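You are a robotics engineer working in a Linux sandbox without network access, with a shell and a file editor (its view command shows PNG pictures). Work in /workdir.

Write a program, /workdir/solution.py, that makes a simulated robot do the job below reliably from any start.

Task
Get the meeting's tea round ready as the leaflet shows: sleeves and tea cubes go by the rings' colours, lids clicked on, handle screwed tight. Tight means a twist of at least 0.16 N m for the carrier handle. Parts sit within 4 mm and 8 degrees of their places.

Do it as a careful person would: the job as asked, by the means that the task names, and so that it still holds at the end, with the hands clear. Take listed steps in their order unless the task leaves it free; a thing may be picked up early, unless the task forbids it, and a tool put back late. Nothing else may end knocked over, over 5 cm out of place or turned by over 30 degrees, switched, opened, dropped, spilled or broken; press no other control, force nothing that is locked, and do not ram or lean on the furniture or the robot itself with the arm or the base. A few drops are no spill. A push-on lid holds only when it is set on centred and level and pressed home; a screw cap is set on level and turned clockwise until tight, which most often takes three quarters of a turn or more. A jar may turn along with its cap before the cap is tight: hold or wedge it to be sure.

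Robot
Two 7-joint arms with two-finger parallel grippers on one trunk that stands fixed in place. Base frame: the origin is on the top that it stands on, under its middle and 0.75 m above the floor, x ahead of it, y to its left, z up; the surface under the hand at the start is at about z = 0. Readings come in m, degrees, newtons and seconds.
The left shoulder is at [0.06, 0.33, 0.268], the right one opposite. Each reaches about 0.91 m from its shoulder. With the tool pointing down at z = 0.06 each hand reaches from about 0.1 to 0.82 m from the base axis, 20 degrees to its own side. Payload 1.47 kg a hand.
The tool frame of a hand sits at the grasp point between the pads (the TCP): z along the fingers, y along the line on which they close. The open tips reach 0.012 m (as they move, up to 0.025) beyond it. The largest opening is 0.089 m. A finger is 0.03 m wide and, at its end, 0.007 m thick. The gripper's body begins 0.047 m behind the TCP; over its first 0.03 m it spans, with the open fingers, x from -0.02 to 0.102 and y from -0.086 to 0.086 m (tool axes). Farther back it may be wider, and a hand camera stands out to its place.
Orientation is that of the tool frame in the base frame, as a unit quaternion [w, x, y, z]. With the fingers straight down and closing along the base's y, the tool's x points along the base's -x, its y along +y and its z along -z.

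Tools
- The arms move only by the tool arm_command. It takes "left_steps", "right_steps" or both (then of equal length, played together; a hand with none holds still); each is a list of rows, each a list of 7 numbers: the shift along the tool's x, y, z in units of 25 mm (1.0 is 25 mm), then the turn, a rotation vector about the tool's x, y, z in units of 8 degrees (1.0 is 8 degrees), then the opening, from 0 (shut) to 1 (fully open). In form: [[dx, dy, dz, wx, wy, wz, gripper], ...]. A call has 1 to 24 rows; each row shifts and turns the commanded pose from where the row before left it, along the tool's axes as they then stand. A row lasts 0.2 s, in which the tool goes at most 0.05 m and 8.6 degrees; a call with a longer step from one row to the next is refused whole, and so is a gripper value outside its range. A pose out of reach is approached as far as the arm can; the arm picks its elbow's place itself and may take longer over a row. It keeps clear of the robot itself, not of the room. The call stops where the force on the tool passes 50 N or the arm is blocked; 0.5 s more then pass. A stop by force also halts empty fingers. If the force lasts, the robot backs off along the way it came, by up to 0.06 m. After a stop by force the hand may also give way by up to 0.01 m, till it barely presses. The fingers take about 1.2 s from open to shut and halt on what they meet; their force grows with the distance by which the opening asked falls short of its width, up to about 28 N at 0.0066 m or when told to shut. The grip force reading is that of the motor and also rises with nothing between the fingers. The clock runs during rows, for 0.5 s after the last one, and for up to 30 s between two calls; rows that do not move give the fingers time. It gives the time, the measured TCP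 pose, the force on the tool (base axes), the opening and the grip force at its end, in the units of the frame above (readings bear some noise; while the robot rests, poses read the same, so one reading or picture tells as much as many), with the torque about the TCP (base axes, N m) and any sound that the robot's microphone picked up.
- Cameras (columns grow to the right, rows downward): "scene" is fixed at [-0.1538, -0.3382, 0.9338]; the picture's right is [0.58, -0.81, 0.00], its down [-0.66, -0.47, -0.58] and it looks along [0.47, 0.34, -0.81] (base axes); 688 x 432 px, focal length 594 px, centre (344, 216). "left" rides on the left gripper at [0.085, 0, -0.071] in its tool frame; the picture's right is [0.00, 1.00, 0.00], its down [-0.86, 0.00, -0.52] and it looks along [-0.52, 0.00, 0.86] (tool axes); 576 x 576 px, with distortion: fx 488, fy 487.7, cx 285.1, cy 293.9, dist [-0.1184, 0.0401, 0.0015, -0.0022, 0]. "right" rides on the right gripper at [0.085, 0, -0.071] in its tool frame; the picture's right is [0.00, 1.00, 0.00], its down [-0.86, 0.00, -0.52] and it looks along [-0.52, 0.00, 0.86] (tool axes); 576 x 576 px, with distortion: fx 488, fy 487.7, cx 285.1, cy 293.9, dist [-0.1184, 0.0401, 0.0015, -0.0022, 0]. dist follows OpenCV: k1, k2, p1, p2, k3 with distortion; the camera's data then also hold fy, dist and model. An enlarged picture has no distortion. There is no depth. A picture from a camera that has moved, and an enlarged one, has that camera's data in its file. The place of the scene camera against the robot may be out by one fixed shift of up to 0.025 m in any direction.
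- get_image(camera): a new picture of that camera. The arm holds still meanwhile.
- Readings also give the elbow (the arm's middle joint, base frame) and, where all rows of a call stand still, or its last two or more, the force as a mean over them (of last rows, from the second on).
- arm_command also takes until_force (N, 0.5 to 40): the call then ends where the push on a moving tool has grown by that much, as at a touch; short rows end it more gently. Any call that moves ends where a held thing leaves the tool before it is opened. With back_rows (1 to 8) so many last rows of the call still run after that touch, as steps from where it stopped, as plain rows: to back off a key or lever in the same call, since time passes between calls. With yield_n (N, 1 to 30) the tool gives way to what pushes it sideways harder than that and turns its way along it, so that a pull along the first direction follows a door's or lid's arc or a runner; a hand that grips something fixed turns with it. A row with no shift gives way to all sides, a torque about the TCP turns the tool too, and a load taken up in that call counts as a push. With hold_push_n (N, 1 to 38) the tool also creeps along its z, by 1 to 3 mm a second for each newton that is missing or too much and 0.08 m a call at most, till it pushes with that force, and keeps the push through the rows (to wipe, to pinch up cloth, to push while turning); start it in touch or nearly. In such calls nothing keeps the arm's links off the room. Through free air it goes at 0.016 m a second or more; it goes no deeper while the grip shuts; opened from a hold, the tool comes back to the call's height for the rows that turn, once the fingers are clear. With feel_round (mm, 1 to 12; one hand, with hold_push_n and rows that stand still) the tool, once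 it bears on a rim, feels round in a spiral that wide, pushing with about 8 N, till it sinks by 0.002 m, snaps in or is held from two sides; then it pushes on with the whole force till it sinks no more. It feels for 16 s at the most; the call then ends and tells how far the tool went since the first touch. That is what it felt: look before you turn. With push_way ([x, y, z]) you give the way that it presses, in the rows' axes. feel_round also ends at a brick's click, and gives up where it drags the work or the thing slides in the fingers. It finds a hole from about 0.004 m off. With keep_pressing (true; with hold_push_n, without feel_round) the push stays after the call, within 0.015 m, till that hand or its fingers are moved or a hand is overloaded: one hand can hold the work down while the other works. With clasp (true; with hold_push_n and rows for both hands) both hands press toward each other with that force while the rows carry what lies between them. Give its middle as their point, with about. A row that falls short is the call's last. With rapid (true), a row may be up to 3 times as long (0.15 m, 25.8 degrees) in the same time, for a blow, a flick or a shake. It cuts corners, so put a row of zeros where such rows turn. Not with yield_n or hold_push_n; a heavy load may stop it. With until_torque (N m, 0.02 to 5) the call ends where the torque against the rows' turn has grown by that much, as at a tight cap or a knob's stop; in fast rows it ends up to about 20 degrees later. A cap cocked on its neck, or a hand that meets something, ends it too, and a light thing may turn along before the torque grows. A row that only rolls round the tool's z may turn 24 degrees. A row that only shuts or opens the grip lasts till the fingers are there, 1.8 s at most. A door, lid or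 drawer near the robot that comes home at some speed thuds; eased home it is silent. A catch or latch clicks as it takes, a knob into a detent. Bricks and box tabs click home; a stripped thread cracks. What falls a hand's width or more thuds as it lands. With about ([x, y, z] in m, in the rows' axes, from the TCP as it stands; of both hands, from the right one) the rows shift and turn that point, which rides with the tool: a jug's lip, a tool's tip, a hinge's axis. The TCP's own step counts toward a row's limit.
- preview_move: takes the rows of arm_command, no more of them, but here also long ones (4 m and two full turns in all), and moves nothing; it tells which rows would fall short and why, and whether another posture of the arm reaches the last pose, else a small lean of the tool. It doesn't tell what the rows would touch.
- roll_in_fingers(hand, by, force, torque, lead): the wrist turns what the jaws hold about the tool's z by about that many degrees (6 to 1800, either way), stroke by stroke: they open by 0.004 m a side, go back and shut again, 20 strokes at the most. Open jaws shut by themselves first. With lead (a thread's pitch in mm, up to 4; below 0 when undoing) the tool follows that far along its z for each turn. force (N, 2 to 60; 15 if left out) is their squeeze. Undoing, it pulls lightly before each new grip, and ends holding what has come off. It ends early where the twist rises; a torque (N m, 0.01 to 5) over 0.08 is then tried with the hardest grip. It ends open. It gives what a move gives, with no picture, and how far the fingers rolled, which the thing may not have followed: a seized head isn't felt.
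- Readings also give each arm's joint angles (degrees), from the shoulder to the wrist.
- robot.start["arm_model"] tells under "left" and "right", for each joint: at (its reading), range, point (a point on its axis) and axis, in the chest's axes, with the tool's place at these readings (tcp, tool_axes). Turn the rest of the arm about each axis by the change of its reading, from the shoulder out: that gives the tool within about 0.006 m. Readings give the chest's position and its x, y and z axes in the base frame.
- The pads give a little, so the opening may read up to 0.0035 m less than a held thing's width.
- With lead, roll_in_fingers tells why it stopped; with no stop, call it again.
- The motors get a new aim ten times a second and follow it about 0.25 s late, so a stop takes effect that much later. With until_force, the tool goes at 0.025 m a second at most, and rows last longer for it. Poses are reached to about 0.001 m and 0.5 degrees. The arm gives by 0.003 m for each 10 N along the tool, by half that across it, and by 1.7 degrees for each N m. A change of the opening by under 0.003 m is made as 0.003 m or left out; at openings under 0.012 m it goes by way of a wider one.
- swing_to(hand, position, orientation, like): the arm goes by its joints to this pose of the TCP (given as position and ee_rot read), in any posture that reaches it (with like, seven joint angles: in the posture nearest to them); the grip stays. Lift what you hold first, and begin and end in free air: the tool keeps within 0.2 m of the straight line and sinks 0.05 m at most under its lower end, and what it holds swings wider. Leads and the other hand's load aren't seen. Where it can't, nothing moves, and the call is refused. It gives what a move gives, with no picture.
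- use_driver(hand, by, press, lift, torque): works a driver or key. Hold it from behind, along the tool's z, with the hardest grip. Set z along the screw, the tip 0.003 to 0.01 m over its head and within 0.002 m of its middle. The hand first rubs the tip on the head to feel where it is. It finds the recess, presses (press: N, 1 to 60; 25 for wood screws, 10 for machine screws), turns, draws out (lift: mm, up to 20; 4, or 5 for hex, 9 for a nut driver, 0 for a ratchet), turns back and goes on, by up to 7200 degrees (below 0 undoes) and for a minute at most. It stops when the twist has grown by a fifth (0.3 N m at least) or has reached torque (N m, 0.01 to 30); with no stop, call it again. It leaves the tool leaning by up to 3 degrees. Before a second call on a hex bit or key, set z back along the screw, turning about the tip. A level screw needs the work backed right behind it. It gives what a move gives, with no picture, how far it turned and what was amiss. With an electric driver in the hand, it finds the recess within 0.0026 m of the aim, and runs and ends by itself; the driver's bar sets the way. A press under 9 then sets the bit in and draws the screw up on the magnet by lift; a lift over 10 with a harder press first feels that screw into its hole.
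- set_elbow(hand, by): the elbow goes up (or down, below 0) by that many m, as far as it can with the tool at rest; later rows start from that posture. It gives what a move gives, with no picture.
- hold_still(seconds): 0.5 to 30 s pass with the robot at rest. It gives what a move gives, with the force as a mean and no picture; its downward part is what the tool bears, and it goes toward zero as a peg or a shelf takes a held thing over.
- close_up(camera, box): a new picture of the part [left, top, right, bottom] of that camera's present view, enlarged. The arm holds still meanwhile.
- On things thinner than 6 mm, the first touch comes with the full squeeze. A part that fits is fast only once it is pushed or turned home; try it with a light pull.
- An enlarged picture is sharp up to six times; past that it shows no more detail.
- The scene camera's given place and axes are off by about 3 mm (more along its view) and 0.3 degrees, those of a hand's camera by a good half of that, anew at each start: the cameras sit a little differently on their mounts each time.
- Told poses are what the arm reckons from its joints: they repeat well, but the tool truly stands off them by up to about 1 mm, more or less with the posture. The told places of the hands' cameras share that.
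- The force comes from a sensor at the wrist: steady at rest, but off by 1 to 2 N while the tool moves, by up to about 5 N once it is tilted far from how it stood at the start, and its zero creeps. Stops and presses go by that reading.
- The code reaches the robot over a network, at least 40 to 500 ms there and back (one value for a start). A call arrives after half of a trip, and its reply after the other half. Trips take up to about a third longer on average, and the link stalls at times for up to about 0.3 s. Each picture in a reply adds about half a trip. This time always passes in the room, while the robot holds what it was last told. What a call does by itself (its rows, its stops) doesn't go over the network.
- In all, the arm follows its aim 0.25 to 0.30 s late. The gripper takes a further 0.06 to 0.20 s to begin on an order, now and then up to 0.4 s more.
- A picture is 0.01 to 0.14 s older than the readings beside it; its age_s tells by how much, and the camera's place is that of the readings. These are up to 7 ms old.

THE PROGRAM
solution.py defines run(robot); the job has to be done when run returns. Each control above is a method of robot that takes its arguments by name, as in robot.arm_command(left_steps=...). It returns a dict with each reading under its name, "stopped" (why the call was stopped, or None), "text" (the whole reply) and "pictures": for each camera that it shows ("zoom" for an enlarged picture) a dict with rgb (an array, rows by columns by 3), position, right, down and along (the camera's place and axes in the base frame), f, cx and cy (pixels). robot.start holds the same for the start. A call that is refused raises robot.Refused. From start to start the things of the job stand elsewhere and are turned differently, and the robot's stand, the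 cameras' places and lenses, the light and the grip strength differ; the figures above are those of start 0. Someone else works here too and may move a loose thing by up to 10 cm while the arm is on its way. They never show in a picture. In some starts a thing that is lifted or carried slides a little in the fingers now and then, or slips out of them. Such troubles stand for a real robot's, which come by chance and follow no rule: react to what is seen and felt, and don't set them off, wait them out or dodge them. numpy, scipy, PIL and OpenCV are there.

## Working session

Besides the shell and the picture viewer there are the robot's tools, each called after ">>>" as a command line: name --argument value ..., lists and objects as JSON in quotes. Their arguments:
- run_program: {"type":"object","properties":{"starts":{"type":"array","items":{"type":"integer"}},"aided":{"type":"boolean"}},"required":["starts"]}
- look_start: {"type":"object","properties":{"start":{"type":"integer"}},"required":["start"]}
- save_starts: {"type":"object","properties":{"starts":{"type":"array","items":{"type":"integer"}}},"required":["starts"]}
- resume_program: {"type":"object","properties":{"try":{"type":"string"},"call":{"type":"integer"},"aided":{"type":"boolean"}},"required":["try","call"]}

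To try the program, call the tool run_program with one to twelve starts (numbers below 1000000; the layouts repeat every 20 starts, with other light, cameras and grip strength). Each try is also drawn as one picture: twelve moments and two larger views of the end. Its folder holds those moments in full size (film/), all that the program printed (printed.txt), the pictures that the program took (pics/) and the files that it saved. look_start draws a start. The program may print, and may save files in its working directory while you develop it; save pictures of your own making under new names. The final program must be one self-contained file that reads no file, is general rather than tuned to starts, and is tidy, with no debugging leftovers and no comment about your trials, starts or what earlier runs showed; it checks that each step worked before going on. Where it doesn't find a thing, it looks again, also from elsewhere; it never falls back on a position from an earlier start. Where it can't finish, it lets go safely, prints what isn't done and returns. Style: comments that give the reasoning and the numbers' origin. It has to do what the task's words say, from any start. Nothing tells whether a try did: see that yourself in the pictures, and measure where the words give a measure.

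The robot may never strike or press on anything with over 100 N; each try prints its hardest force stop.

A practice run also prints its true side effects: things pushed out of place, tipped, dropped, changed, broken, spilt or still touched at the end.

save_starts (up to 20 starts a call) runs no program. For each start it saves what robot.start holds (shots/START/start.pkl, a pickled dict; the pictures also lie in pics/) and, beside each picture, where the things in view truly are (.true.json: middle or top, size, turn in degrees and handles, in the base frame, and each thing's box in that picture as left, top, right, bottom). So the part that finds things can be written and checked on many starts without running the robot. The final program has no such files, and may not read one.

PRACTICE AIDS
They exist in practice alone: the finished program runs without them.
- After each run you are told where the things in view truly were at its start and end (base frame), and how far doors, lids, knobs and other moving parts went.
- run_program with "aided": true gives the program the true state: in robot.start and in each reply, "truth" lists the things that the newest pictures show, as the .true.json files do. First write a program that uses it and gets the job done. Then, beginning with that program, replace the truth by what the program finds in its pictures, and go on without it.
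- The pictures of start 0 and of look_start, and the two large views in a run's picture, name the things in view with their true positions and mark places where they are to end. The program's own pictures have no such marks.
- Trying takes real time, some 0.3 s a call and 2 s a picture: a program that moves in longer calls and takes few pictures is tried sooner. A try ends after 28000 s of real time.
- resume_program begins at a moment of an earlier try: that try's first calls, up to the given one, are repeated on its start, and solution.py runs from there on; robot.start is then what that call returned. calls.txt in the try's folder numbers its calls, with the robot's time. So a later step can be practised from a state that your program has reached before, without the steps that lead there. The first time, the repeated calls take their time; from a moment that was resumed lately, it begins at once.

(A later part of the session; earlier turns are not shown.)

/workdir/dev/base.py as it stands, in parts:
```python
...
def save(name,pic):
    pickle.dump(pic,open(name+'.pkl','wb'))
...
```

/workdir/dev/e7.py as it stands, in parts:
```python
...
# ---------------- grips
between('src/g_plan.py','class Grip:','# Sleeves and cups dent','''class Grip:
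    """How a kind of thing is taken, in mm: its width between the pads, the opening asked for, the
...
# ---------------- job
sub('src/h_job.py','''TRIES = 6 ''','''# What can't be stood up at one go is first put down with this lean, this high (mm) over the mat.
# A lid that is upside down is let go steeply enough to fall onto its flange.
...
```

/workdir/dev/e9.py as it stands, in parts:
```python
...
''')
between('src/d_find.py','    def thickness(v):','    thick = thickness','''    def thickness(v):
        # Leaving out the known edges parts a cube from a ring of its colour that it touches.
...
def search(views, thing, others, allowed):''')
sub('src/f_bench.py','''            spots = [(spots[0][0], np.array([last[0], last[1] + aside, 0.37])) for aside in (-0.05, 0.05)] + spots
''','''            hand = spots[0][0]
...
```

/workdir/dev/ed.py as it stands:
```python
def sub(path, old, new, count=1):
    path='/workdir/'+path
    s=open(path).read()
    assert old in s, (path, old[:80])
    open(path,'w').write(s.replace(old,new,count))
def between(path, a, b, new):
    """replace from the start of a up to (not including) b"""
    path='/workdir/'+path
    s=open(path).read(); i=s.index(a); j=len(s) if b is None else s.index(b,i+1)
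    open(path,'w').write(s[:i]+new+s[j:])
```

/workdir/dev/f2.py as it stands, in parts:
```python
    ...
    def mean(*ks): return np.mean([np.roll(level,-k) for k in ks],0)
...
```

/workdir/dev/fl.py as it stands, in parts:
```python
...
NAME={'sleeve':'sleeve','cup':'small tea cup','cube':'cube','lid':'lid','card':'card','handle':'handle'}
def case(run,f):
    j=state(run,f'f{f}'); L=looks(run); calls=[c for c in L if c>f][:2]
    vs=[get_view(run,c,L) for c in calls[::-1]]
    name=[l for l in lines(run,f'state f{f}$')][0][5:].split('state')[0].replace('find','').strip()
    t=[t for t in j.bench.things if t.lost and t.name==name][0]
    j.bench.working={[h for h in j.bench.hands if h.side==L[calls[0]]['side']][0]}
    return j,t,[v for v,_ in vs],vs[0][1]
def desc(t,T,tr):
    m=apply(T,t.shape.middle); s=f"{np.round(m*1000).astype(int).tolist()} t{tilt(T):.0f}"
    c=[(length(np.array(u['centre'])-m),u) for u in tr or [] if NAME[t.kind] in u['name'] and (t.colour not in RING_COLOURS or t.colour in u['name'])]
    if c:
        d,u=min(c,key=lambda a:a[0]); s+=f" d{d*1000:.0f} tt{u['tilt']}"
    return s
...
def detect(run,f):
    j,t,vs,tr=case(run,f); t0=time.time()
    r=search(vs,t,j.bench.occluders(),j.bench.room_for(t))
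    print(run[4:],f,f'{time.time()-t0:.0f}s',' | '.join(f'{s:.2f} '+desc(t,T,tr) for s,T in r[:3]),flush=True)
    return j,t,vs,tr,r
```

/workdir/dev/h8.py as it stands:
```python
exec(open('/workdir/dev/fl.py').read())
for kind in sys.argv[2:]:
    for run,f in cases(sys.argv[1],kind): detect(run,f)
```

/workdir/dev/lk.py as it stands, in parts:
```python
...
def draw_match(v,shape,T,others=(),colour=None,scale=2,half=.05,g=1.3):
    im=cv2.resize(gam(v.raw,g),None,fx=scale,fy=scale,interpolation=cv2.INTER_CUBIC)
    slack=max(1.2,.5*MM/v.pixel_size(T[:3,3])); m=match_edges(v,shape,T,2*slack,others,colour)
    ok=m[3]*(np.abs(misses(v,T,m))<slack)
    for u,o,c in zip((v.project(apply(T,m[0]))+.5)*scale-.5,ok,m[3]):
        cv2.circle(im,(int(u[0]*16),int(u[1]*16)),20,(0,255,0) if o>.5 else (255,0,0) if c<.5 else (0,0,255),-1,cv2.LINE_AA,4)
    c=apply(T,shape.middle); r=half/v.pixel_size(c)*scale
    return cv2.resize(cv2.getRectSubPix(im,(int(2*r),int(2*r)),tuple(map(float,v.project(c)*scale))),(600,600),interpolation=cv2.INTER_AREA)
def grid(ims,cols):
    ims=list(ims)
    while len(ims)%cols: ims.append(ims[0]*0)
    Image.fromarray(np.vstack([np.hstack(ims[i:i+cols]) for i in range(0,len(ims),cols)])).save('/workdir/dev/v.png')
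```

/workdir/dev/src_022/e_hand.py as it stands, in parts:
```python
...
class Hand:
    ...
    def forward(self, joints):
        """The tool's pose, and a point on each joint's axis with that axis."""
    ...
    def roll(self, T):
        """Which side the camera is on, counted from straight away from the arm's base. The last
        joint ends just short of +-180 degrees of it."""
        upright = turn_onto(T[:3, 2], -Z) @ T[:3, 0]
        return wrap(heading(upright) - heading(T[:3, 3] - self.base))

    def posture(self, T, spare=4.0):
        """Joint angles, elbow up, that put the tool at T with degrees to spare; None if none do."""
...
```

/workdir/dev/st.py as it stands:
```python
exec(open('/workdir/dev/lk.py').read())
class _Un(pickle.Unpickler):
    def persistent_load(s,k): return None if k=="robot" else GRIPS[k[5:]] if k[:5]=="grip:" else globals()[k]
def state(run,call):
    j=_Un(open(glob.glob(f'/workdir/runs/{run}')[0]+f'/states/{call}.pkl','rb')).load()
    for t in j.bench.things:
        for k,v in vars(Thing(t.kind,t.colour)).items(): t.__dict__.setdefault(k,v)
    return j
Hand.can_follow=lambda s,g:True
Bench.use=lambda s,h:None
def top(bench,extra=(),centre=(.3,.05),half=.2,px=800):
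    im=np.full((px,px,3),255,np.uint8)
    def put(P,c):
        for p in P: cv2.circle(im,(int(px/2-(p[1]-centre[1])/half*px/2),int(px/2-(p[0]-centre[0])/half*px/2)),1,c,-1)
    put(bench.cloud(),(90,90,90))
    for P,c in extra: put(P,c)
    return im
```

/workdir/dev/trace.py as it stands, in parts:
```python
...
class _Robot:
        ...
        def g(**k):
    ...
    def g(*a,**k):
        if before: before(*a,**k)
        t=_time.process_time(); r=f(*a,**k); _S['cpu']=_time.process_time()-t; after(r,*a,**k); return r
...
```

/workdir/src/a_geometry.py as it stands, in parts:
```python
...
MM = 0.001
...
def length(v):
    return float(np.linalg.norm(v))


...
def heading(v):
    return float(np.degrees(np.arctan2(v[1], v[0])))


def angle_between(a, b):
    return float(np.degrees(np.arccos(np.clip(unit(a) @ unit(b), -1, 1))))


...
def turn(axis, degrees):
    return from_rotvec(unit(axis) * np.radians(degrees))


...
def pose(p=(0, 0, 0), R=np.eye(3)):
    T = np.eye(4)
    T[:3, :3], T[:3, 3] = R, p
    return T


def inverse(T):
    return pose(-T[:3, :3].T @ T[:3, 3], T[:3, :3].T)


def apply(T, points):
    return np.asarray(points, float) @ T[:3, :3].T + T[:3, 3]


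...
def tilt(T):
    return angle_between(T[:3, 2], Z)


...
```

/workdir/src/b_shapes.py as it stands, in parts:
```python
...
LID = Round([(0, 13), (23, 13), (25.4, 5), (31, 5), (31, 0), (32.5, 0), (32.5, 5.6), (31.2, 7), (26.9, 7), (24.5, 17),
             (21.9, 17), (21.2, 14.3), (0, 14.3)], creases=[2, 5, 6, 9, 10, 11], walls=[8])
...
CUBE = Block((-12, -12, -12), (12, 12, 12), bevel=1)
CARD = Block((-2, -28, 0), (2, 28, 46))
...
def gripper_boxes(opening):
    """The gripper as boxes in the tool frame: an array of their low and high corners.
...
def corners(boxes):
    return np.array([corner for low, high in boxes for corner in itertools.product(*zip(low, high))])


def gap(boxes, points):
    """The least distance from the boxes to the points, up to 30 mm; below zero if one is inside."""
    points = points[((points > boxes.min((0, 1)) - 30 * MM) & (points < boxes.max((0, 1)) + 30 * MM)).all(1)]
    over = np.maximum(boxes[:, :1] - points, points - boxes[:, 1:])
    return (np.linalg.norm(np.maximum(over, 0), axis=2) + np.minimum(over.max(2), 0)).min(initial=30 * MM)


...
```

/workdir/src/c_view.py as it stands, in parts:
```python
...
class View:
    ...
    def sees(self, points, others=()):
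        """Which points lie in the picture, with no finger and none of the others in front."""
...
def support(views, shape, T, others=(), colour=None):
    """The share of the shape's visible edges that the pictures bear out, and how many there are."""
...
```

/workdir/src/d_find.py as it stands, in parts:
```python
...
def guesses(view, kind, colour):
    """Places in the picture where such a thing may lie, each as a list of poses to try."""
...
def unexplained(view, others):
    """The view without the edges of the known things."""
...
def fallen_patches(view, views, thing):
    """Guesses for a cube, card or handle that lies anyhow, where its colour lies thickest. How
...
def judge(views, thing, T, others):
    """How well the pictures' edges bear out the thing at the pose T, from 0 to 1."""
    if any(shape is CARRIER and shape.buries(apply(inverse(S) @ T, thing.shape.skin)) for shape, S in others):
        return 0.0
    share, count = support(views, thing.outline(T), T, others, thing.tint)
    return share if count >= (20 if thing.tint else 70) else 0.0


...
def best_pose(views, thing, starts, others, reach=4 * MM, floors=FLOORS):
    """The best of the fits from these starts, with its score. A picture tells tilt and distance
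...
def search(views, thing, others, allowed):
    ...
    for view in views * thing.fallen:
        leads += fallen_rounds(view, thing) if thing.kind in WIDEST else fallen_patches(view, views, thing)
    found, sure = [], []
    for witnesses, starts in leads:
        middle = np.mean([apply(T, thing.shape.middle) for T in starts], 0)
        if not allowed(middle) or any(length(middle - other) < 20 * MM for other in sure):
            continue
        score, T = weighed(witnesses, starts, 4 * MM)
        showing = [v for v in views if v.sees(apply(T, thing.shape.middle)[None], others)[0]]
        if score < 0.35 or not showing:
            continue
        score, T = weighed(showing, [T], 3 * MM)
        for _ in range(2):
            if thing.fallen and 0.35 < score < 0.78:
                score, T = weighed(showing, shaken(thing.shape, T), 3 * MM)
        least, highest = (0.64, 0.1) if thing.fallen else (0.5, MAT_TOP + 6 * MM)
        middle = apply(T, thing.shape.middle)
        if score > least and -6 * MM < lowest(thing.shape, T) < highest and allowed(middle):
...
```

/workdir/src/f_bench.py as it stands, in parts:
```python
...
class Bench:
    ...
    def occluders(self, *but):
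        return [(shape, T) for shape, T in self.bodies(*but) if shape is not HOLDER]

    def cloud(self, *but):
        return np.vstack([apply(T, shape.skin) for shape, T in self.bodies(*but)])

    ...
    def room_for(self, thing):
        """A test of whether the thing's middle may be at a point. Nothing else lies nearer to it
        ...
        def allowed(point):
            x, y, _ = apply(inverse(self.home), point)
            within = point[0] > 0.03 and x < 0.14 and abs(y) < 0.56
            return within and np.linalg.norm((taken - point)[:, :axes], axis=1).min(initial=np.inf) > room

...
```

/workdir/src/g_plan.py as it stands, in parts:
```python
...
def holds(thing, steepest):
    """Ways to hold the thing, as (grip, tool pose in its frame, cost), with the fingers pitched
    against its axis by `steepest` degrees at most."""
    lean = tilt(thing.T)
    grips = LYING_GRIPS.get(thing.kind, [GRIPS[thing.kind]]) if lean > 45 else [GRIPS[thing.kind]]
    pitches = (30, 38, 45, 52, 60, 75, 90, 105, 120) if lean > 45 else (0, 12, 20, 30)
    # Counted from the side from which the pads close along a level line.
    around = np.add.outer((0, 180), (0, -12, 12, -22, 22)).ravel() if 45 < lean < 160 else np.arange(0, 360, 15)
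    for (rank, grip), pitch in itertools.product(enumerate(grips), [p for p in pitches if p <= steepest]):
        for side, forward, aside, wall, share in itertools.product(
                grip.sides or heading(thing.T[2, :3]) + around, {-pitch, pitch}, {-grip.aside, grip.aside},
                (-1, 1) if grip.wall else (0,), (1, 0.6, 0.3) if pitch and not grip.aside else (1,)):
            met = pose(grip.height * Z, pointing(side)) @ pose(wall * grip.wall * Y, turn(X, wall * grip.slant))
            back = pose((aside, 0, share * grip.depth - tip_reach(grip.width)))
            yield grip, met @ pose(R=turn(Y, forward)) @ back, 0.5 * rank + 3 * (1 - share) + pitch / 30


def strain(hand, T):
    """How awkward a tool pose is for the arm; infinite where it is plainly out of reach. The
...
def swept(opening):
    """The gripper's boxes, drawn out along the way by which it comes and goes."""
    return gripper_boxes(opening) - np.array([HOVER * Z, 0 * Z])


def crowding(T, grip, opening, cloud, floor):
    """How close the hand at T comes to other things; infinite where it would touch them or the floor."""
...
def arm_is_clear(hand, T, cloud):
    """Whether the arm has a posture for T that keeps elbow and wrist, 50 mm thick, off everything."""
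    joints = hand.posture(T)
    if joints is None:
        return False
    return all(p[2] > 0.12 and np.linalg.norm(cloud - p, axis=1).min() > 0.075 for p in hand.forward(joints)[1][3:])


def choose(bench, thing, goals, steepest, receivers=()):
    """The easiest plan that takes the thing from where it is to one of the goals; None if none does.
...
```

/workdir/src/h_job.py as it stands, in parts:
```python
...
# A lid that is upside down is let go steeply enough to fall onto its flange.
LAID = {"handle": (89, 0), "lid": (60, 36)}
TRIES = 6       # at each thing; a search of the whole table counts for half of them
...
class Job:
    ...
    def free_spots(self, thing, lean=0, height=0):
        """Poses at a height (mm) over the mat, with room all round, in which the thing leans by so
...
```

```bash
cd /workdir; python3 dev/ds.py 023 | cut -c1-330
```

```text
== 023_start61
DROP green cube at [397, 80, 133] |f257 S267/7s:[355,-52,20] t0 err[1.9,0.9,-0.0] tt90 P:0/0 => green cube OK 0.39
DROP red cube at [352, 134, 133] |f303 S313/13s:[286,217,19] t8 err[-1.5,1.5,-1.1] tt90 P:8/0 P:1/0 => red cube OK 0.32
DROP blue cube at [335, 53, 133] |f361 S371/10s:[287,32,48] t0 err[1.2,-0.3,-0.0] tt90 P:0/0 => blue cube OK 0.18
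DROP yellow cube at [300, 207, 135] |f415 S424/9s:[249,281,20] t0 err[1.6,0.5,-0.1] tt0 P:0/0 => yellow cube OK 0.42
DROP lid at [338, 147, 122] |f461 S471/8s:[329,272,16] t180 err[0.1,-0.6,-0.6] tt180 P:none P:none P:none X P:0/0
DROP lid at [340, 0, 122] |f493 S502/8s:[335,-29,10] t10 P:none P:2/12 P:0/0 => lid OK 0.24
DROP lid at [473, -109, 145] |f545 S554/7s:[477,-136,16] t0 err[0.3,0.3,-0.5] tt0 P:0/0 P:0/0 => lid OK 0.27
DROP lid at [431, 148, 123] |f606 S616/8s:[446,229,16] t0 err[0.0,-0.8,-0.6] tt0 P:0/0 P:0/0 => lid OK 0.27
DROP card at [283, 103, 110] |f663 S672/3s:[280,101,72] t87 err[-0.7,1.0,12.7] tt3 P:none P:27/60 P:none P:12/12 I681=0.47[280,58,31]t0 S681/4s:[280,102,72] t90 err[-1.0,2.5,12.6] tt3 X P:none P:30/60 I689=0.51[282,85,70]t97 P:none P:37/60 I695=0.25[284,85,70]t97 S695/1s:[279,289,29] t13 err[-1.7,188.9,-30.1] tt3 X P:13/0 I704=0
DROP handle at [370, 66, 231] |f771 S780/23s:[390,-12,39] t72 P:none P:12/60 P:0/0 => handle OK 0.06

END real2507 cpu230 mem418
== 023_start64
DROP green cube at [430, 49, 136] |f254 S263/6s:[432,52,34] t6 err[-0.1,1.7,3.2] tt0 P:15/12
DROP blue cube at [338, -46, 135] |f290 S300/8s:[295,-67,48] t0 err[0.2,1.1,-0.0] tt90 P:30/30 P:30/30 => blue cube OK 0.11
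DROP red cube at [427, -48, 138] |f351 S360/7s:[389,-32,48] t0 err[-0.1,1.7,0.0] tt90 P:none P:none X P:0/0
DROP yellow cube at [313, 75, 134] |f375 S384/7s:[270,127,20] t0 err[-0.2,0.6,-0.0] tt0 P:0/0 => yellow cube OK 0.29
DROP lid at [326, -217, 121] |f421 S430/7s:[326,-264,16] t0 P:0/0 P:0/0 => lid OK 0.20
DROP lid at [429, -48, 124] |f484 S493/7s:[443,-143,16] t180 err[-0.0,1.9,-0.6] tt180 P:none P:none P:none X P:0/0 P:0/0
DROP lid at [334, 49, 124] |f507 S517/7s:[334,60,80] t9 err[-0.1,0.7,-0.9] tt9 P:9/0 P:10/0 => lid OK 0.21
DROP lid at [430, 49, 122] |f562 S572/7s:[444,145,16] t180 err[-0.6,0.7,-0.5] tt180 P:none P:none P:none X P:none P:none P:none X P:none P:none P:none X P:none P:none P:none X GAVE UP the lid would not go into its place P:3/0 P:0/0
DROP card at [281, 1, 109] |f586 S595/3s:[282,-1,72] t84 err[-0.2,-1.0,12.5] tt0 P:none P:32/52 P:none P:12/12 I606=0.02[285,77,31]t0 S606/4s:[280,9,44] t88 err[-2.0,8.8,-15.4] tt0 X P:none P:none X P:none P:none X GAVE UP the card would not go into its place P:none P:none P:3/1 P:none P:31/60 P:0/0
DROP handle at [340, -132, 232] |f678 S687/32s:[311,-215,71] t0 P:0/0 => handle OK 0.08

END real2144 cpu198 mem420
== 023_start67
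DROP yellow cube at [335, 97, 135] |f262 S272/6s:[330,95,31] t4 err[0.3,0.3,0.2] tt90 P:1/0
DROP green cube at [350, -21, 134] |f300 S310/11s:[310,-81,20] t0 err[-0.3,1.1,-0.0] tt0 P:0/0 => green cube OK 0.37
DROP red cube at [357, 124, 134] |f344 S354/12s:[319,190,20] t0 err[1.0,1.6,-0.0] tt0 P:0/0 => red cube OK 0.17
DROP blue cube at [335, 1, 134] |f388 S398/7s:[298,-81,20] t0 err[-0.8,0.9,-0.0] tt0 P:0/0
SLIP |f408 S418/9s:[298,-84,22] t6 err[0.8,0.2,2.4] tt0 P:6/0 P:0/0 => blue cube OK 0.14
DROP lid at [337, -80, 122] |f461 S470/9s:[342,-94,16] t0 P:0/0 P:0/0 I479=0.50[341,-95,16]t0 X P:0/0 I486=0.20[334,-93,17]t0 S486/5s:[274,-101,16] t0 X P:2/0 P:8/0
DROP lid at [455, -106, 124] |f499 S508/10s:[472,-191,16] t0 err[1.0,1.4,-0.6] tt0 P:0/0 P:0/0 => lid OK 0.26
DROP lid at [335, 97, 122] |f552 S562/9s:[342,136,38] t129 err[5.5,1.5,-30.8] tt60 P:none P:none P:9/60 I566=0.57[340,131,44]t180 P:none P:none P:none X P:none P:none P:none X P:11/0 P:10/0
DROP lid at [430, 98, 140] |f581 S591/10s:[457,189,17] t180 err[1.2,1.0,-0.5] tt180 P:none P:none P:none X P:none P:none P:none X P:0/0 P:0/0 => lid OK 0.21
DROP card at [282, 50, 118] |f645 S654/2s:[221,101,32] t11 err[-1.7,0.6,0.9] tt4 P:11/0 P:18/0 => card FAILED 2.24 P:none P:12/12 P:4/0 => card OK 0.17
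DROP handle at [348, 39, 232] |f738 S748/34s:[206,-25,19] t93 P:none P:33/60 P:0/0 => handle OK 0.06

END real2633 cpu225 mem424
== 023_start70
DROP red cube at [430, 103, 135] |f246 S255/6s:[434,106,41] t43 err[-0.6,0.7,2.1] tt136 I269=0.50[432,108,31]t0 S269/11s:[434,104,39] t43 err[-0.6,0.4,0.8] tt137 P:0/0
DROP yellow cube at [334, 198, 132] |f281 S291/7s:[334,286,20] t0 err[-0.1,1.0,-0.0] tt180 P:0/0 => yellow cube OK 0.28
DROP blue cube at [340, 102, 171] |f341 S350/9s:[336,99,34] t2 err[-1.1,0.8,3.0] tt0 P:0/0
DROP green cube at [358, 114, 134] |f377 S386/14s:[292,17,20] t0 err[-1.0,0.4,-0.0] tt180 P:0/0 => green cube OK 0.25
DROP lid at [333, 198, 122] |f466 S475/8s:[342,322,16] t180 err[-1.1,0.0,-0.5] tt180 P:none P:none P:none X P:0/0
DROP lid at [347, -74, 122] |f497 S506/7s:[347,-95,16] t0 P:0/0 P:0/0 => lid OK 0.28
DROP lid at [431, 102, 123] |f553 S563/9s:[442,-34,16] t180 err[-0.5,0.9,-0.6] tt180 P:none P:none P:none X P:none P:none P:none X P:0/0 P:0/0
DROP lid at [438, 276, 122] |f577 S586/8s:[451,368,17] t0 err[-0.4,1.0,-0.5] tt0 P:0/0 P:0/0 => lid OK 0.36
DROP card at [282, 150, 119] |f626 S635/3s:[275,160,69] t16 err[0.4,2.2,10.3] tt4 P:none P:4/12 P:10/0 X P:15/0 P:5/0 => card OK 0.12
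DROP handle at [382, 151, 233] |f685 S695/22s:[371,128,80] t81 P:none P:35/52 I699=0.51[371,127,81]t78 P:none P:38/45 I704=0.53[358,111,88]t85 X P:none P:39/52 I710=0.42[363,110,84]t81 S710/20s:[457,104,117] t118 X P:none P:62/60 I716=0.35[458,105,116]t117 S716/14s:[365,59,105] t96 err[-2.6,-67.8,35.6] tt71 X GAVE UP the handle 
END real1595 cpu249 mem422
== 023_start71
SLIP |f231 S241/9s:[437,-101,38] t0 err[1.0,-0.2,-0.0] tt0 P:10/10 => cup OK 0.03
DROP yellow cube at [281, 214, 134] |f276 S285/11s:[265,257,20] t0 err[1.1,-0.2,-0.0] tt0 P:0/0 => yellow cube OK 0.14
DROP red cube at [398, 15, 136] |f329 S338/7s:[336,49,48] t2 err[1.2,-0.0,-0.1] tt0 P:2/0 => red cube OK 0.10
DROP blue cube at [335, 2, 125] |f373 S382/9s:[334,2,34] t6 err[0.4,1.5,3.2] tt0 P:18/12 P:12/12
DROP green cube at [291, -80, 133] |f402 S411/15s:[229,-153,20] t0 err[1.1,0.4,0.0] tt90 P:0/0 => green cube OK 0.26
DROP lid at [346, -149, 122] |f456 S465/7s:[349,-178,16] t0 P:0/0 P:0/0 => lid OK 0.28
DROP lid at [443, -150, 121] |f515 S524/7s:[451,-256,17] t0 err[1.0,0.3,-0.5] tt0 P:0/0 P:0/0 => lid OK 0.19
DROP lid at [337, 98, 122] |f578 S588/9s:[341,166,26] t23 err[0.6,-0.9,-6.7] tt32 P:23/0 P:33/0 => lid OK 0.22
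DROP lid at [432, 96, 123] |f632 S641/8s:[449,184,16] t180 err[0.9,0.1,-0.5] tt180 P:none P:none P:none X P:none P:none P:none X P:none P:none P:none X GAVE UP the lid would not go into its place P:0/0
DROP card at [283, 48, 118] |f652 S662/3s:[238,81,11] t83 err[-13.2,0.5,-3.1] tt80 P:none P:none X P:none P:none X P:none P:none X GAVE UP the card would not go into its place P:none P:24/60 P:0/0
DROP handle at [382, 50, 232] |f699 S708/40s:[459,58,47] t94 P:none P:none P:4/1 P:none P:44/45 P:0/0 => handle OK 0.04

END real2438 cpu247 mem423
== 023_start74
DROP green cube at [431, 99, 134] |f264 S273/4s:[407,61,49] t3 err[-0.4,1.5,1.3] tt0 P:none P:none X P:0/0
DROP blue cube at [334, 4, 133] |f284 S294/8s:[295,-86,18] t3 err[-0.7,-0.0,-1.9] tt180 P:3/0 => blue cube OK 0.33
DROP yellow cube at [337, 97, 134] |f328 S338/8s:[331,97,32] t1 err[-0.7,1.6,1.4] tt90 P:15/12
DROP red cube at [430, -2, 126] |f367 S377/7s:[425,1,34] t5 err[-0.8,1.3,3.4] tt0 P:none P:none X P:none P:none X GAVE UP the green cube would not go into its place P:0/0 P:0/0
DROP lid at [336, 135, 121] |f406 S416/9s:[341,232,17] t0 err[-0.5,0.7,-0.5] tt0 P:0/0 P:0/0 => lid OK 0.28
DROP lid at [430, 98, 122] |f462 S471/6s:[335,97,87] t137 err[1.0,-0.1,9.3] tt0 P:none P:none P:62/15 I477=0.34[335,100,90]t131 S477/3s:- X |f477 S486/8s:[411,19,64] t127 P:5/0 P:11/0
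DROP lid at [324, -181, 127] |f500 S509/6s:[320,-258,16] t0 P:0/0 P:0/0 => lid OK 0.31
DROP lid at [431, -29, 144] |f559 S568/7s:[431,-83,16] t0 err[-0.3,0.9,-0.6] tt0 P:0/0 P:0/0 => lid OK 0.24
DROP card at [282, 57, 110] |f615 S624/5s:[283,53,43] t105 err[1.3,3.2,-16.3] tt5 P:none P:none X P:none P:none X P:none P:none X GAVE UP the card would not go into its place P:none P:33/60 P:none P:33/60 P:0/0
DROP handle at [361, -16, 240] |f660 S670/27s:[413,-25,64] t0 P:0/0 I674=0.40[422,-30,70]t20 S674/16s:[357,-7,90] t110 X P:none P:50/60 I681=0.52[148,58,51]t89 P:none P:48/45 I688=0.06[149,58,51]t89 S688/0s:- X |f690 REFUSED swing_to it found no way there; nothing mo S700/9s:- S705/10s:- GAVE UP the handle was not found
END real1657 cpu247 mem422
```

```bash
cd /workdir/dev; cat > i1.py <<'E'
exec(open('/workdir/dev/fl.py').read())
for run,f in (('023_start64',254),('023_start67',262),('023_start74',367)):
    j,t,vs,tr=case(run,f)
    oth=j.bench.occluders(); al=j.bench.room_for(t)
    u=[u for u in tr if 'cube' in u['name'] and t.colour in u['name']][0]; print(u['centre'],u['yaw'])
    T=pose(u['centre'],turn(Z,u['yaw']))
    vv=[unexplained(v,oth) for v in vs]
    print('true judge',judge(vs,t,T,oth),[support([v],CUBE,T,oth,t.tint) for v in vs],'masked',judge(vv,t,T,oth),[support([v],CUBE,T,oth,t.tint) for v in vv],al(T[:3,3]),[v.sees(T[:3,3][None],oth) for v in vs])
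    for v in vv:
        for w,st in fallen_patches(v,vv,t):
            m=np.mean([apply(S,t.shape.middle) for S in st],0); s,S=best_pose(w,t,st,oth); print(' lead',np.round(m*1000),len(w),round(s,2),desc(t,S,tr))
        for st in guesses(v,t.kind,t.colour):
            m=np.mean([apply(S,t.shape.middle) for S in st],0); s,S=best_pose([v],t,st,oth); print(' guess',np.round(m*1000),round(s,2),desc(t,S,tr))
    if f==254: ims=[draw_match(v,CUBE,T,oth,t.tint,half=.08) for v in vv]
    else: ims+=[draw_match(v,CUBE,T,oth,t.tint,half=.08) for v in vv]
grid(ims,2)
E
python3 i1.py
```

```text
[0.432, 0.05, 0.031] 101.0
true judge 0.8571428571428571 [(np.float64(0.9473684210526315), 76), (np.float64(0.75), 64)] masked 0.8571428571428571 [(np.float64(0.9473684210526315), 76), (np.float64(0.75), 64)] True [array([False]), array([False])]
 lead [434.  51.  38.] 2 0.97 [432, 50, 34] t6 d3 tt0
 lead [541. 112.  58.] 2 0.18 [544, 112, 48] t0 d129 tt0
 guess [433.  46.  18.] 0.0 [433, 47, 20] t0 d11 tt0
 lead [432.  51.  40.] 2 0.97 [432, 52, 34] t6 d3 tt0
 lead [443.  20.  16.] 1 0.0 [443, 20, 20] t0 d34 tt0
 lead [442.  19.  42.] 1 0.17 [439, 27, 48] t0 d29 tt0
 lead [441.  17.  68.] 1 0.17 [432, 26, 48] t0 d29 tt0
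 lead [440.  16.  94.] 1 0.07 [437, 18, 94] t17 d71 tt0
 guess [433.  53.  18.] 0.0 [433, 53, 20] t0 d11 tt0
[0.33, 0.095, 0.031] -140.0
true judge 0.71875 [(np.float64(0.6875), 64), (np.float64(0.75), 64)] masked 0.71875 [(np.float64(0.6875), 64), (np.float64(0.75), 64)] True [array([False]), array([False])]
 lead [328.  97.  32.] 2 0.98 [330, 96, 31] t0 d1 tt90
 lead [331. 129.  16.] 1 0.0 [331, 129, 20] t0 d36 tt90
 lead [331. 130.  42.] 1 0.25 [333, 120, 48] t0 d30 tt90
 lead [331. 132.  68.] 1 0.26 [330, 121, 48] t0 d31 tt90
 lead [332. 133.  94.] 1 0.3 [328, 126, 94] t12 d70 tt90
 guess [331.  92.  18.] 0.0 [331, 92, 20] t0 d11 tt90
 lead [327.  98.  34.] 2 0.97 [330, 96, 31] t0 d1 tt90
 lead [535. 178.  36.] 2 0.51 [538, 172, 35] t7 d222 tt90
 guess [330.  98.  18.] 0.0 [330, 98, 20] t0 d11 tt90
[0.426, 0.0, 0.031] -86.0
true judge 0.6644736842105263 [(np.float64(0.75), 76), (np.float64(0.5789473684210527), 76)] masked 0.6644736842105263 [(np.float64(0.75), 76), (np.float64(0.5789473684210527), 76)] True [array([False]), array([False])]
 lead [421.  -1.  36.] 2 0.95 [425, 1, 33] t7 d3 tt0
 lead [536. 123.  52.] 2 0.21 [537, 129, 48] t0 d171 tt0
 guess [549. 136.  18.] 0.0 [548, 136, 20] t0 d183 tt0
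 guess [424.  -3.  18.] 0.0 [424, -2, 20] t0 d11 tt0
 lead [420.  -1.  36.] 2 0.95 [425, 1, 33] t7 d3 tt0
 lead [536. 123.  52.] 2 0.25 [538, 128, 48] t8 d171 tt0
 guess [549. 147.  18.] 0.0 [548, 146, 20] t0 d191 tt0
 guess [424.   4.  18.] 0.0 [424, 3, 20] t0 d12 tt0
```

```bash
cd /workdir/dev; cat > i2.py <<'E'
from ed import *
sub('src/d_find.py','''        showing = [v for v in views if v.sees(apply(T, thing.shape.middle)[None], others)[0]]
''','''        showing = [v for v in views if v.sees(apply(T, thing.shape.skin), others).mean() > 0.2]
''')
E
python3 i2.py; (python3 h8.py '023*' cube > /tmp/c.txt 2>&1 &) ; timeout 570 python3 h8.py '023_start6*' lid; cat /tmp/c.txt
```

```text
start61 461 34s 0.81 [329, 272, 16] t180 d1 tt180
start61 493 33s 0.94 [335, -29, 16] t0 d284 tt12 | 0.66 [333, 260, 12] t166 d15 tt180
start61 545 17s 0.91 [477, -136, 16] t0 d1 tt0
start61 606 22s 0.91 [446, 229, 16] t0 d1 tt0
start64 421 23s 0.95 [326, -264, 16] t0 d171 tt0
start64 484 19s 0.97 [443, -143, 16] t180 d2 tt180
start64 507 28s 0.82 [334, 59, 71] t6 d10 tt9 | 0.64 [433, -131, 35] t152 d25 tt180
start64 562 30s 0.95 [444, 145, 16] t180 d1 tt180 | 0.65 [440, -134, 47] t174 d32 tt180
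start67 461 38s 0.99 [342, -94, 16] t0 d312 tt8
start67 499 34s 0.94 [472, -191, 16] t0 d2 tt0
start67 552 36s 0.82 [278, -89, 35] t172 d183 tt0 | 0.75 [338, 136, 69] t60 d2 tt60
start67 581 35s 0.91 [457, 189, 17] t180 d2 tt180
start61 257 6s 0.94 [355, -52, 20] t0 d2 tt90
start61 303 4s 0.87 [286, 217, 19] t8 d2 tt90
start61 361 7s 0.94 [287, 32, 48] t0 d1 tt90
start61 415 5s 0.83 [249, 281, 20] t0 d2 tt0
start64 254 5s 0.97 [432, 50, 33] t4 d2 tt0
start64 290 6s 0.94 [295, -67, 48] t0 d1 tt90
start64 351 2s 0.96 [389, -32, 48] t0 d2 tt90
start64 375 7s 0.97 [269, 127, 19] t5 d2 tt0
start67 262 5s 0.98 [330, 96, 31] t0 d1 tt90
start67 300 4s 0.88 [310, -81, 20] t0 d1 tt0
start67 344 3s 0.82 [319, 190, 20] t0 d2 tt0
start67 388 7s 0.91 [298, -81, 20] t0 d1 tt0 | 0.77 [514, 131, 58] t25 d305 tt0
start70 246 5s 0.79 [434, 105, 38] t44 d1 tt136
start70 281 4s 0.83 [334, 286, 20] t0 d1 tt180
start70 341 2s 0.98 [336, 98, 33] t1 d2 tt0
start70 377 3s 0.87 [292, 17, 20] t0 d1 tt180
start71 276 4s 0.86 [265, 257, 20] t0 d1 tt0
start71 329 7s 0.98 [336, 49, 47] t2 d1 tt0
start71 373 8s 0.99 [334, 2, 33] t4 d2 tt0
start71 402 3s 0.86 [229, -153, 20] t0 d1 tt90
start74 264 2s 0.99 [407, 61, 49] t3 d2 tt0
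start74 284 8s 0.90 [295, -86, 18] t3 d2 tt180 | 0.65 [517, 136, 20] t0 d313 tt180
start74 328 2s 1.00 [331, 97, 31] t1 d2 tt90
start74 367 2s 0.96 [425, 1, 33] t5 d3 tt0
```

```bash
cd /workdir/dev; cat > i3.py <<'E'
exec(open('/workdir/dev/fl.py').read())
j,t,vs,tr,r=detect('023_start67',552)
oth=j.bench.occluders(); vv=[unexplained(v,oth) for v in vs]
print([(x.name,desc(x,x.T,tr),x.lost) for x in j.bench.things if x.kind=='lid'])
ims=[]
for s,T in r[:2]:
    print([support([v],LID,T,oth) for v in vv],[support([v],LID,T,oth) for v in vs])
    ims+=[draw_match(v,LID,T,oth,half=.07) for v in vv]
grid([cv2.resize(i,(450,450)) for i in ims],2)
E
python3 i3.py
```

```text
start67 552 35s 0.82 [278, -89, 35] t172 d183 tt0 | 0.75 [338, 136, 69] t60 d2 tt60
[('lid', '[335, 97, 99] t0 d49 tt60', True), ('lid', '[274, -101, 16] t0 d198 tt0', False), ('lid', '[431, 3, 78] t0 d1 tt0', False), ('lid', '[512, 420, 15] t11 d1 tt11', False)]
[(0.0, 0), (np.float32(0.82409894), 75)] [(0.0, 0), (np.float32(0.6828458), 163)]
[(np.float32(0.8373053), 217), (np.float32(0.8581549), 223)] [(np.float32(0.8334486), 248), (np.float32(0.85914946), 236)]
```

View /workdir/dev/v.png

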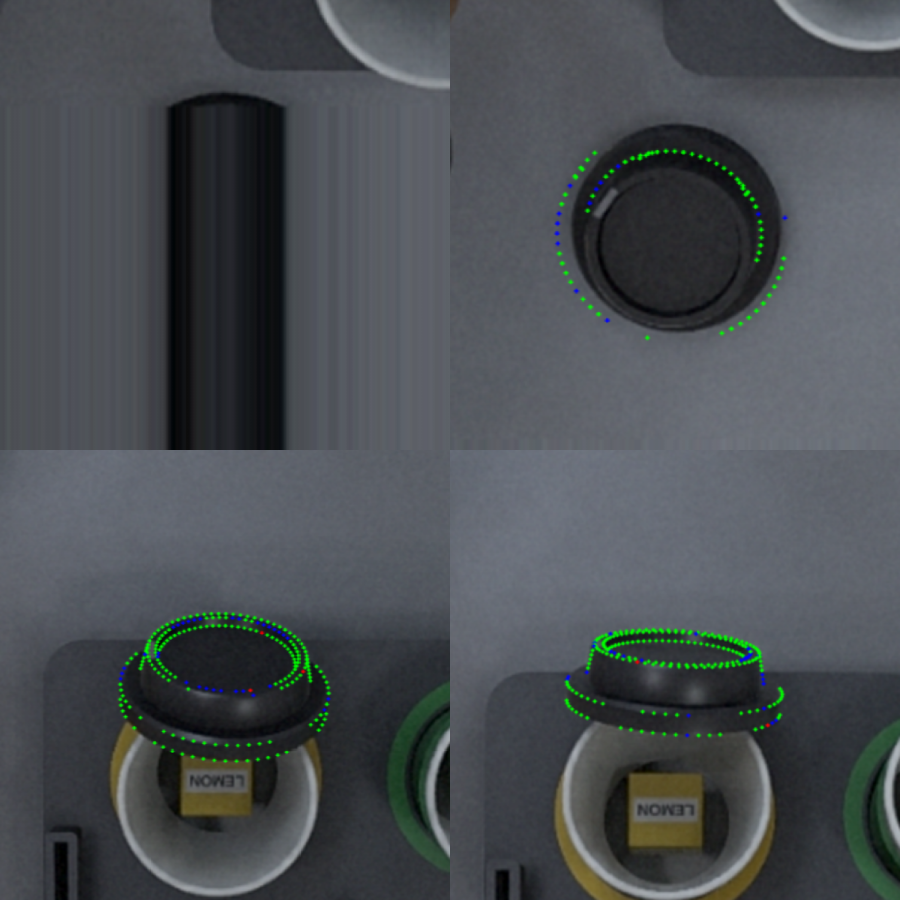

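```bash
cd /workdir/dev; cat > i4.py <<'E'
from ed import *
sub('src/d_find.py','''    return share if count >= (20 if thing.tint else 70) else 0.0
''','''    # A few edges may fit by chance, the more so when they are sought in every pose.
    enough = (20 if thing.tint else 70) * (2.5 if thing.lost and thing.fallen else 1)
    return share * min(1, count / enough) ** 2
''')
sub('src/f_bench.py','x < 0.14 and','x < 0.127 and')
E
python3 i4.py
cat > i5.py <<'E'
exec(open('/workdir/dev/fl.py').read())
def truepose(t,tr,near):
    u=min([u for u in tr if NAME[t.kind] in u['name']],key=lambda u:length(np.array(u['centre'])-near)); return u
def why(j,t,goals,steep):
    b=j.bench; cloud=b.cloud(t); from collections import Counter; C=Counter()
    for (grip,hold,c),hand in itertools.product(holds(t,steep),b.hands):
        T=t.T@hold; key=(round(grip.width*1000),round(angle_between(hold[:3,2],-Z)))
        if strain(hand,T)==np.inf: C[key,'0strain']+=1; continue
        if crowding(T,grip,grip.width+8*MM,cloud,b.floor)==np.inf: C[key,'1crowd']+=1; continue
        own=apply(inverse(hold),t.shape.skin)
        if min(gap(gripper_boxes(grip.width+4*MM),own),gap(swept(grip.width+8*MM),own))<=.3*MM: C[key,'2own']+=1; continue
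        spin=pose(R=turn(Z,-heading(hold[:3,2])))
        ends=[g@spin if tilt(g)>45 else g for g in goals]
        ok=[g for g in ends if strain(hand,g@hold)<np.inf]
        if not ok: C[key,'3gstrain']+=1; continue
        ok=[g for g in ok if crowding(g@hold,grip,grip.width+10*MM,cloud,b.floor)<np.inf]
        if not ok: C[key,'4gcrowd']+=1; continue
        if not arm_is_clear(hand,T,cloud): C[key,'5arm']+=1; continue
        if not any(arm_is_clear(hand,g@hold,cloud) for g in ok[::3]): C[key,'6garm']+=1; continue
        C[key,'7ok']+=1
    for k in sorted(C):
        if k[1][0]>'0': print(k,C[k])
if __name__=='__main__':
  for run,f,p in (('023_start61',461,(329,272,16)),('023_start71',632,(449,184,16))):
    j,t,vs,tr=case(run,f); R=turn(X,180); t.T=pose(np.array(p)*MM+.5*MM*Z-R@LID.middle,R); t.lost=False
    print(run); why(j,t,j.free_spots(t,*LAID['lid']),120)
E
python3 i5.py
```

```text
023_start61
((52, 120), '1crowd') 147
((65, 120), '1crowd') 91
((65, 120), '4gcrowd') 7
023_start71
((52, 120), '1crowd') 183
((65, 120), '1crowd') 118
((65, 120), '4gcrowd') 4
```

```bash
cd /workdir/dev; cat > i6.py <<'E'
s=open('/workdir/dev/i5.py').read(); exec(s[:s.index("if __name__")])
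j,t,vs,tr=case('023_start61',461); R=turn(X,180); t.T=pose(np.array((329,272,16.5))*MM-R@LID.middle,R); t.lost=False
goals=j.free_spots(t,*LAID['lid'])
seen=set()
for grip,hold,c in holds(t,120):
    T=t.T@hold
    if grip.width<.06 or angle_between(T[:3,2],-Z)>62: continue
    p=apply(T,corners(gripper_boxes(grip.width)))
    spin=pose(R=turn(Z,-heading(hold[:3,2]))); G=goals[0]@spin@hold; q=apply(G,corners(gripper_boxes(grip.width)))
    k=(round(p[:32,2].min()*1000),round(p[32:,2].min()*1000),round(T[2,0],2),'goal',round(angle_between(G[:3,2],-Z)),round(q[:32,2].min()*1000),round(q[32:,2].min()*1000))
    if k not in seen: seen.add(k); print(k)
E
python3 i6.py
```

```text
(1, 14, np.float64(0.87), 'goal', 60, 63, 21)
(12, 24, np.float64(0.87), 'goal', 60, 53, 10)
(12, -31, np.float64(-0.87), 'goal', 60, 53, 65)
(1, -41, np.float64(-0.87), 'goal', 60, 63, 75)
```

```bash
cd /workdir/dev; cat > i7.py <<'E'
from ed import *
sub('src/g_plan.py','(30, 38, 45, 52, 60, 75, 90, 105, 120)','(30, 38, 45, 52, 60, 75, 90, 105, 116)')
sub('src/h_job.py','"lid": (60, 36)}','"lid": (64, 32)}')
E
python3 i7.py; sed -i 's/>62: continue/>66: continue/' i6.py; python3 i6.py; python3 i5.py
cat > i8.py <<'E'
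s=open('/workdir/dev/i5.py').read(); exec(s[:s.index("if __name__")])
j,t,vs,tr,r=detect('023_start71',652); t.T=r[0][1]; t.lost=False
print(np.round(t.T,2)); why(j,t,j.free_spots(t),60)
for p,a in (((.25,.25),0),((.25,.25),90),((.25,.25),180),((.33,-.2),60),((.22,.12),200),((.22,.12),20)):
    R=turn(Z,a)@turn(Y,90); t.T=pose(np.r_[p,.010]-R@CARD.middle,R); print(p,a); why(j,t,j.free_spots(t),60)
Image.fromarray(draw_match(vs[0],CARD,r[0][1],half=.1)).save('v.png')
E
python3 i8.py
```

```text
(12, -38, np.float64(-0.9), 'goal', 52, 51, 76)
(1, -49, np.float64(-0.9), 'goal', 52, 60, 85)
(1, 7, np.float64(0.9), 'goal', 52, 60, 33)
(12, 17, np.float64(0.9), 'goal', 52, 51, 24)
023_start61
((52, 116), '1crowd') 147
((65, 116), '1crowd') 91
((65, 116), '5arm') 7
023_start71
((52, 116), '1crowd') 179
((65, 116), '1crowd') 116
((65, 116), '5arm') 4
start71 652 3s 0.92 [255, 80, 14] t78 d4 tt80
[[ 0.21  0.02  0.98  0.23]
 [-0.05  1.   -0.    0.08]
 [-0.98 -0.05  0.21  0.01]
 [ 0.    0.    0.    1.  ]]
((56, 30), '1crowd') 8
((56, 38), '1crowd') 8
((56, 45), '1crowd') 8
((56, 52), '1crowd') 8
((56, 60), '1crowd') 8
(0.25, 0.25) 0
((56, 30), '1crowd') 2
((56, 38), '1crowd') 2
((56, 45), '1crowd') 3
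((56, 45), '4gcrowd') 1
((56, 52), '1crowd') 5
((56, 52), '4gcrowd') 1
((56, 60), '1crowd') 3
((56, 60), '4gcrowd') 1
((56, 60), '6garm') 2
(0.25, 0.25) 90
((56, 30), '1crowd') 3
((56, 30), '5arm') 1
((56, 38), '1crowd') 3
((56, 38), '7ok') 1
((56, 45), '1crowd') 3
((56, 45), '4gcrowd') 1
((56, 52), '1crowd') 3
((56, 52), '4gcrowd') 1
((56, 60), '1crowd') 2
((56, 60), '4gcrowd') 1
((56, 60), '6garm') 1
(0.25, 0.25) 180
(0.33, -0.2) 60
((56, 30), '1crowd') 8
((56, 38), '1crowd') 6
((56, 38), '7ok') 2
((56, 45), '1crowd') 6
((56, 45), '4gcrowd') 2
((56, 52), '1crowd') 6
((56, 52), '4gcrowd') 2
((56, 60), '1crowd') 4
((56, 60), '4gcrowd') 2
((56, 60), '6garm') 2
(0.22, 0.12) 200
((56, 30), '1crowd') 8
((56, 38), '1crowd') 8
((56, 45), '1crowd') 8
((56, 52), '1crowd') 8
((56, 60), '1crowd') 8
(0.22, 0.12) 20
((56, 30), '1crowd') 8
((56, 38), '1crowd') 8
((56, 45), '1crowd') 8
((56, 52), '1crowd') 8
((56, 60), '1crowd') 8
```

View /workdir/dev/v.png

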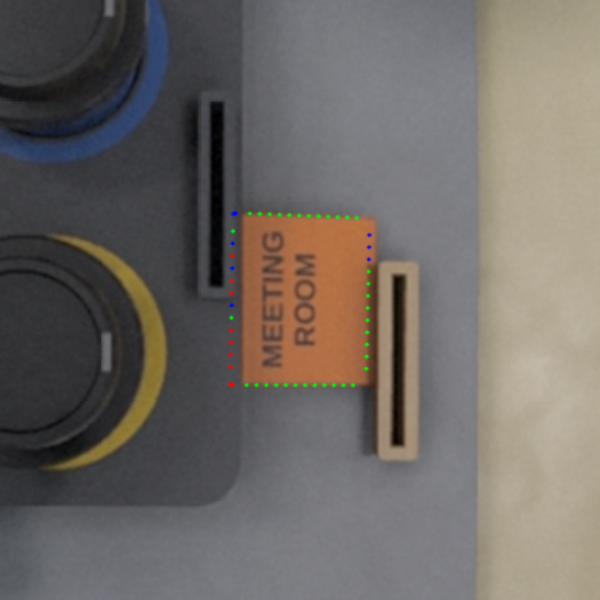

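```bash
cd /workdir/dev; cat > i9.py <<'E'
s=open('/workdir/dev/i5.py').read(); exec(s[:s.index("if __name__")])
j,t,vs,tr=case('023_start61',461); R=turn(X,180); t.T=pose(np.array((329,272,16.5))*MM-R@LID.middle,R); t.lost=False
b=j.bench; cloud=b.cloud(t)
h=b.hands[0]; print('points rel tcp',np.round(apply(inverse(h.rest),h.points)*1000)); print(h.ranges)
for (grip,hold,c),hand in itertools.product(holds(t,120),b.hands):
    T=t.T@hold
    if grip.width<.06 or strain(hand,T)==np.inf or crowding(T,grip,grip.width+8*MM,cloud,b.floor)==np.inf: continue
    q=hand.posture(T)
    print(hand.side,round(heading(T[:3,2])),round(hand.roll(T)),None if q is None else (np.round(q).tolist(),np.round(hand.forward(q)[1][3:,2]*1000).tolist()))
E
python3 i9.py
```

```text
points rel tcp [[ 295.   34.   95.]
 [ 295.   34.   95.]
 [ 336.  274.  -67.]
 [ 299.  258. -101.]
 [  52.   56. -247.]
 [  52.   56. -247.]
 [   0.   -0. -150.]]
[[-175.  175.]
 [-116.  118.]
 [-175.  175.]
 [  -3.  181.]
 [-175.  175.]
 [ -95.  178.]
 [-175.  175.]]
left -60 -50 ([73.0, -27.0, -113.0, 168.0, 71.0, 40.0, -171.0], [520.0, 210.0, 210.0, 100.0])
left -75 -65 ([-42.0, 14.0, 9.0, 158.0, 68.0, 65.0, -171.0], [539.0, 211.0, 211.0, 100.0])
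left -90 -80 ([-14.0, 20.0, -14.0, 149.0, 59.0, 74.0, -171.0], [527.0, 210.0, 210.0, 100.0])
left -105 -95 ([-7.0, 25.0, -18.0, 139.0, 51.0, 80.0, -171.0], [513.0, 211.0, 211.0, 100.0])
left -120 -110 ([-5.0, 29.0, -14.0, 131.0, 41.0, 84.0, -171.0], [500.0, 210.0, 210.0, 100.0])
left -135 -125 ([-8.0, 32.0, -5.0, 124.0, 30.0, 86.0, -169.0], [489.0, 210.0, 210.0, 100.0])
left -150 -139 ([-6.0, 35.0, -2.0, 117.0, 21.0, 90.0, -170.0], [477.0, 210.0, 210.0, 100.0])
```

```bash
cd /workdir/dev; cat > j1.py <<'E'
from ed import *
sub('src/g_plan.py','hand.forward(joints)[1][3:])','hand.forward(joints)[1][3:6])')
E
python3 j1.py; cat > j2.py <<'E'
s=open('/workdir/dev/i5.py').read(); exec(s[:s.index("if __name__")])
j,t,vs,tr=case('023_start71',652); b=j.bench; t.lost=False; t.tries=[]
def cost(goals,steep):
    p=choose(b,t,goals,steep)
    if p is None: return '   --   '
    G=t.T@p.hold; Q=p.goal@p.hold; qa,qb=p.hand.posture(G),p.hand.posture(Q)
    return f"{p.hand.side[0]}{angle_between(G[:3,2],-Z):2.0f}/{max(abs(qa[6]),abs(qb[6])):3.0f} "
print(b.home[:2,3])
for x in (-.11,-.04,.03,.07):
  for y in (.19,.26,.33,-.19,-.26,-.33):
    p=apply(b.home,(x,y,0)); out=''
    for a in range(0,360,30):
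        R=turn(Z,a)@turn(Y,90); t.T=pose(np.r_[p[:2],.010]-R@CARD.middle,R); out+=cost(j.free_spots(t),60)
    print(x,y,out,flush=True)
E
timeout 570 python3 j2.py
```

```text
[0.383 0.05 ]
-0.11 0.19    --   l60/168 l60/170 l60/171    --      --      --   l52/165 l52/168    --      --      --   
-0.11 0.26    --   l60/170 l60/171 l60/171 l60/166    --      --      --   l60/171 l52/169 l52/170 r60/125 
-0.11 0.33 l30/167    --   l60/168 l60/170 l60/171    --      --      --   l60/171 l60/171 l60/171 l30/167 
-0.11 -0.19 r30/114 r30/114    --      --   r30/161 r30/161 r52/153    --      --   r60/171 r60/170 r60/169 
-0.11 -0.26 r30/165 r30/165 r30/166 l52/158 l52/ 44 r52/165    --      --      --   r60/171 r60/171 r60/171 
-0.11 -0.33 r30/167 r30/168 l60/140 l60/ 92 r60/171    --      --      --   r60/171 r60/171 r60/171 r30/167 
-0.04 0.19 l30/167 l30/167 l60/168 l60/170 l60/171    --      --      --      --      --      --   l30/167 
-0.04 0.26 l30/167 l30/167 l60/169 l60/170 l60/171 l30/167    --      --   l60/171 l52/165 l52/168    --   
-0.04 0.33 l30/167 l30/167 l30/167 l60/169 l60/171 l60/158    --      --   l52/164 l60/170 l60/169 l30/167 
-0.04 -0.19 r30/114 r30/114    --      --      --      --   l30/ 70 l30/ 69 l30/ 69 r60/168 r60/164 r60/165 
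-0.04 -0.26 r30/165 r30/166 r30/166 l52/156 r60/168 r60/171 l30/ 76    --   r60/158 r60/169 r60/167 r30/165 
-0.04 -0.33 r30/165 r30/166 r30/166 l60/160 r60/171 r60/158    --      --   r52/164 r60/170 r60/169 r30/165 
0.03 0.19    --      --   l60/162 l60/163 l60/166 l52/ 69    --      --      --      --      --   l30/167 
0.03 0.26 l30/167 l30/167 l60/164 l60/163 l60/166 l52/ 99    --   l52/122 l52/159 l52/159 l52/163 l30/167 
0.03 0.33 l30/167 l30/167 l30/167 l60/163 l60/165 l60/165    --   l52/ 93 l60/167 l60/163 l30/167 l30/167 
0.03 -0.19    --   r30/114    --      --      --   r30/161 r60/116 r52/  6 r60/162 r60/162 r60/159 r30/114 
0.03 -0.26 r30/114 r30/161 r30/161 l52/145 r52/157 r60/166 r52/ 61 r52/ 16 r60/166 r60/163 r60/161 r30/114 
0.03 -0.33 r30/114 r30/161 r30/161 l60/158 r60/165 r60/165 l30/ 93 r52/ 96 r60/167 r60/163 r60/163 r30/114 
0.07 0.19    --      --   l30/167 l60/159 l60/163    --      --      --      --      --      --      --   
0.07 0.26 l30/167 l30/167 l60/161 l60/159 l60/163 l60/105 l52/ 11 l60/162 l52/156 l52/156 l30/167    --   
0.07 0.33 l30/167 l30/167 l30/167 l60/159 l60/161 l60/164 l52/ 18 l52/ 78 l60/163 l60/159 l30/167 l30/167 
0.07 -0.19    --      --   r30/161    --      --   r30/161 r60/160 r52/ 12 r60/162 r60/158 r30/114 r30/114 
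0.07 -0.26 r30/114    --   r30/161 r30/161 r52/154 r60/163 r52/ 49 r52/ 18 r60/163 r60/159 r60/157 r30/114 
0.07 -0.33 r30/114 r30/161 r30/161 l60/144 r60/161 r60/164 r52/ 18 r52/ 78 r60/163 r60/159 r60/160 r30/114 
```

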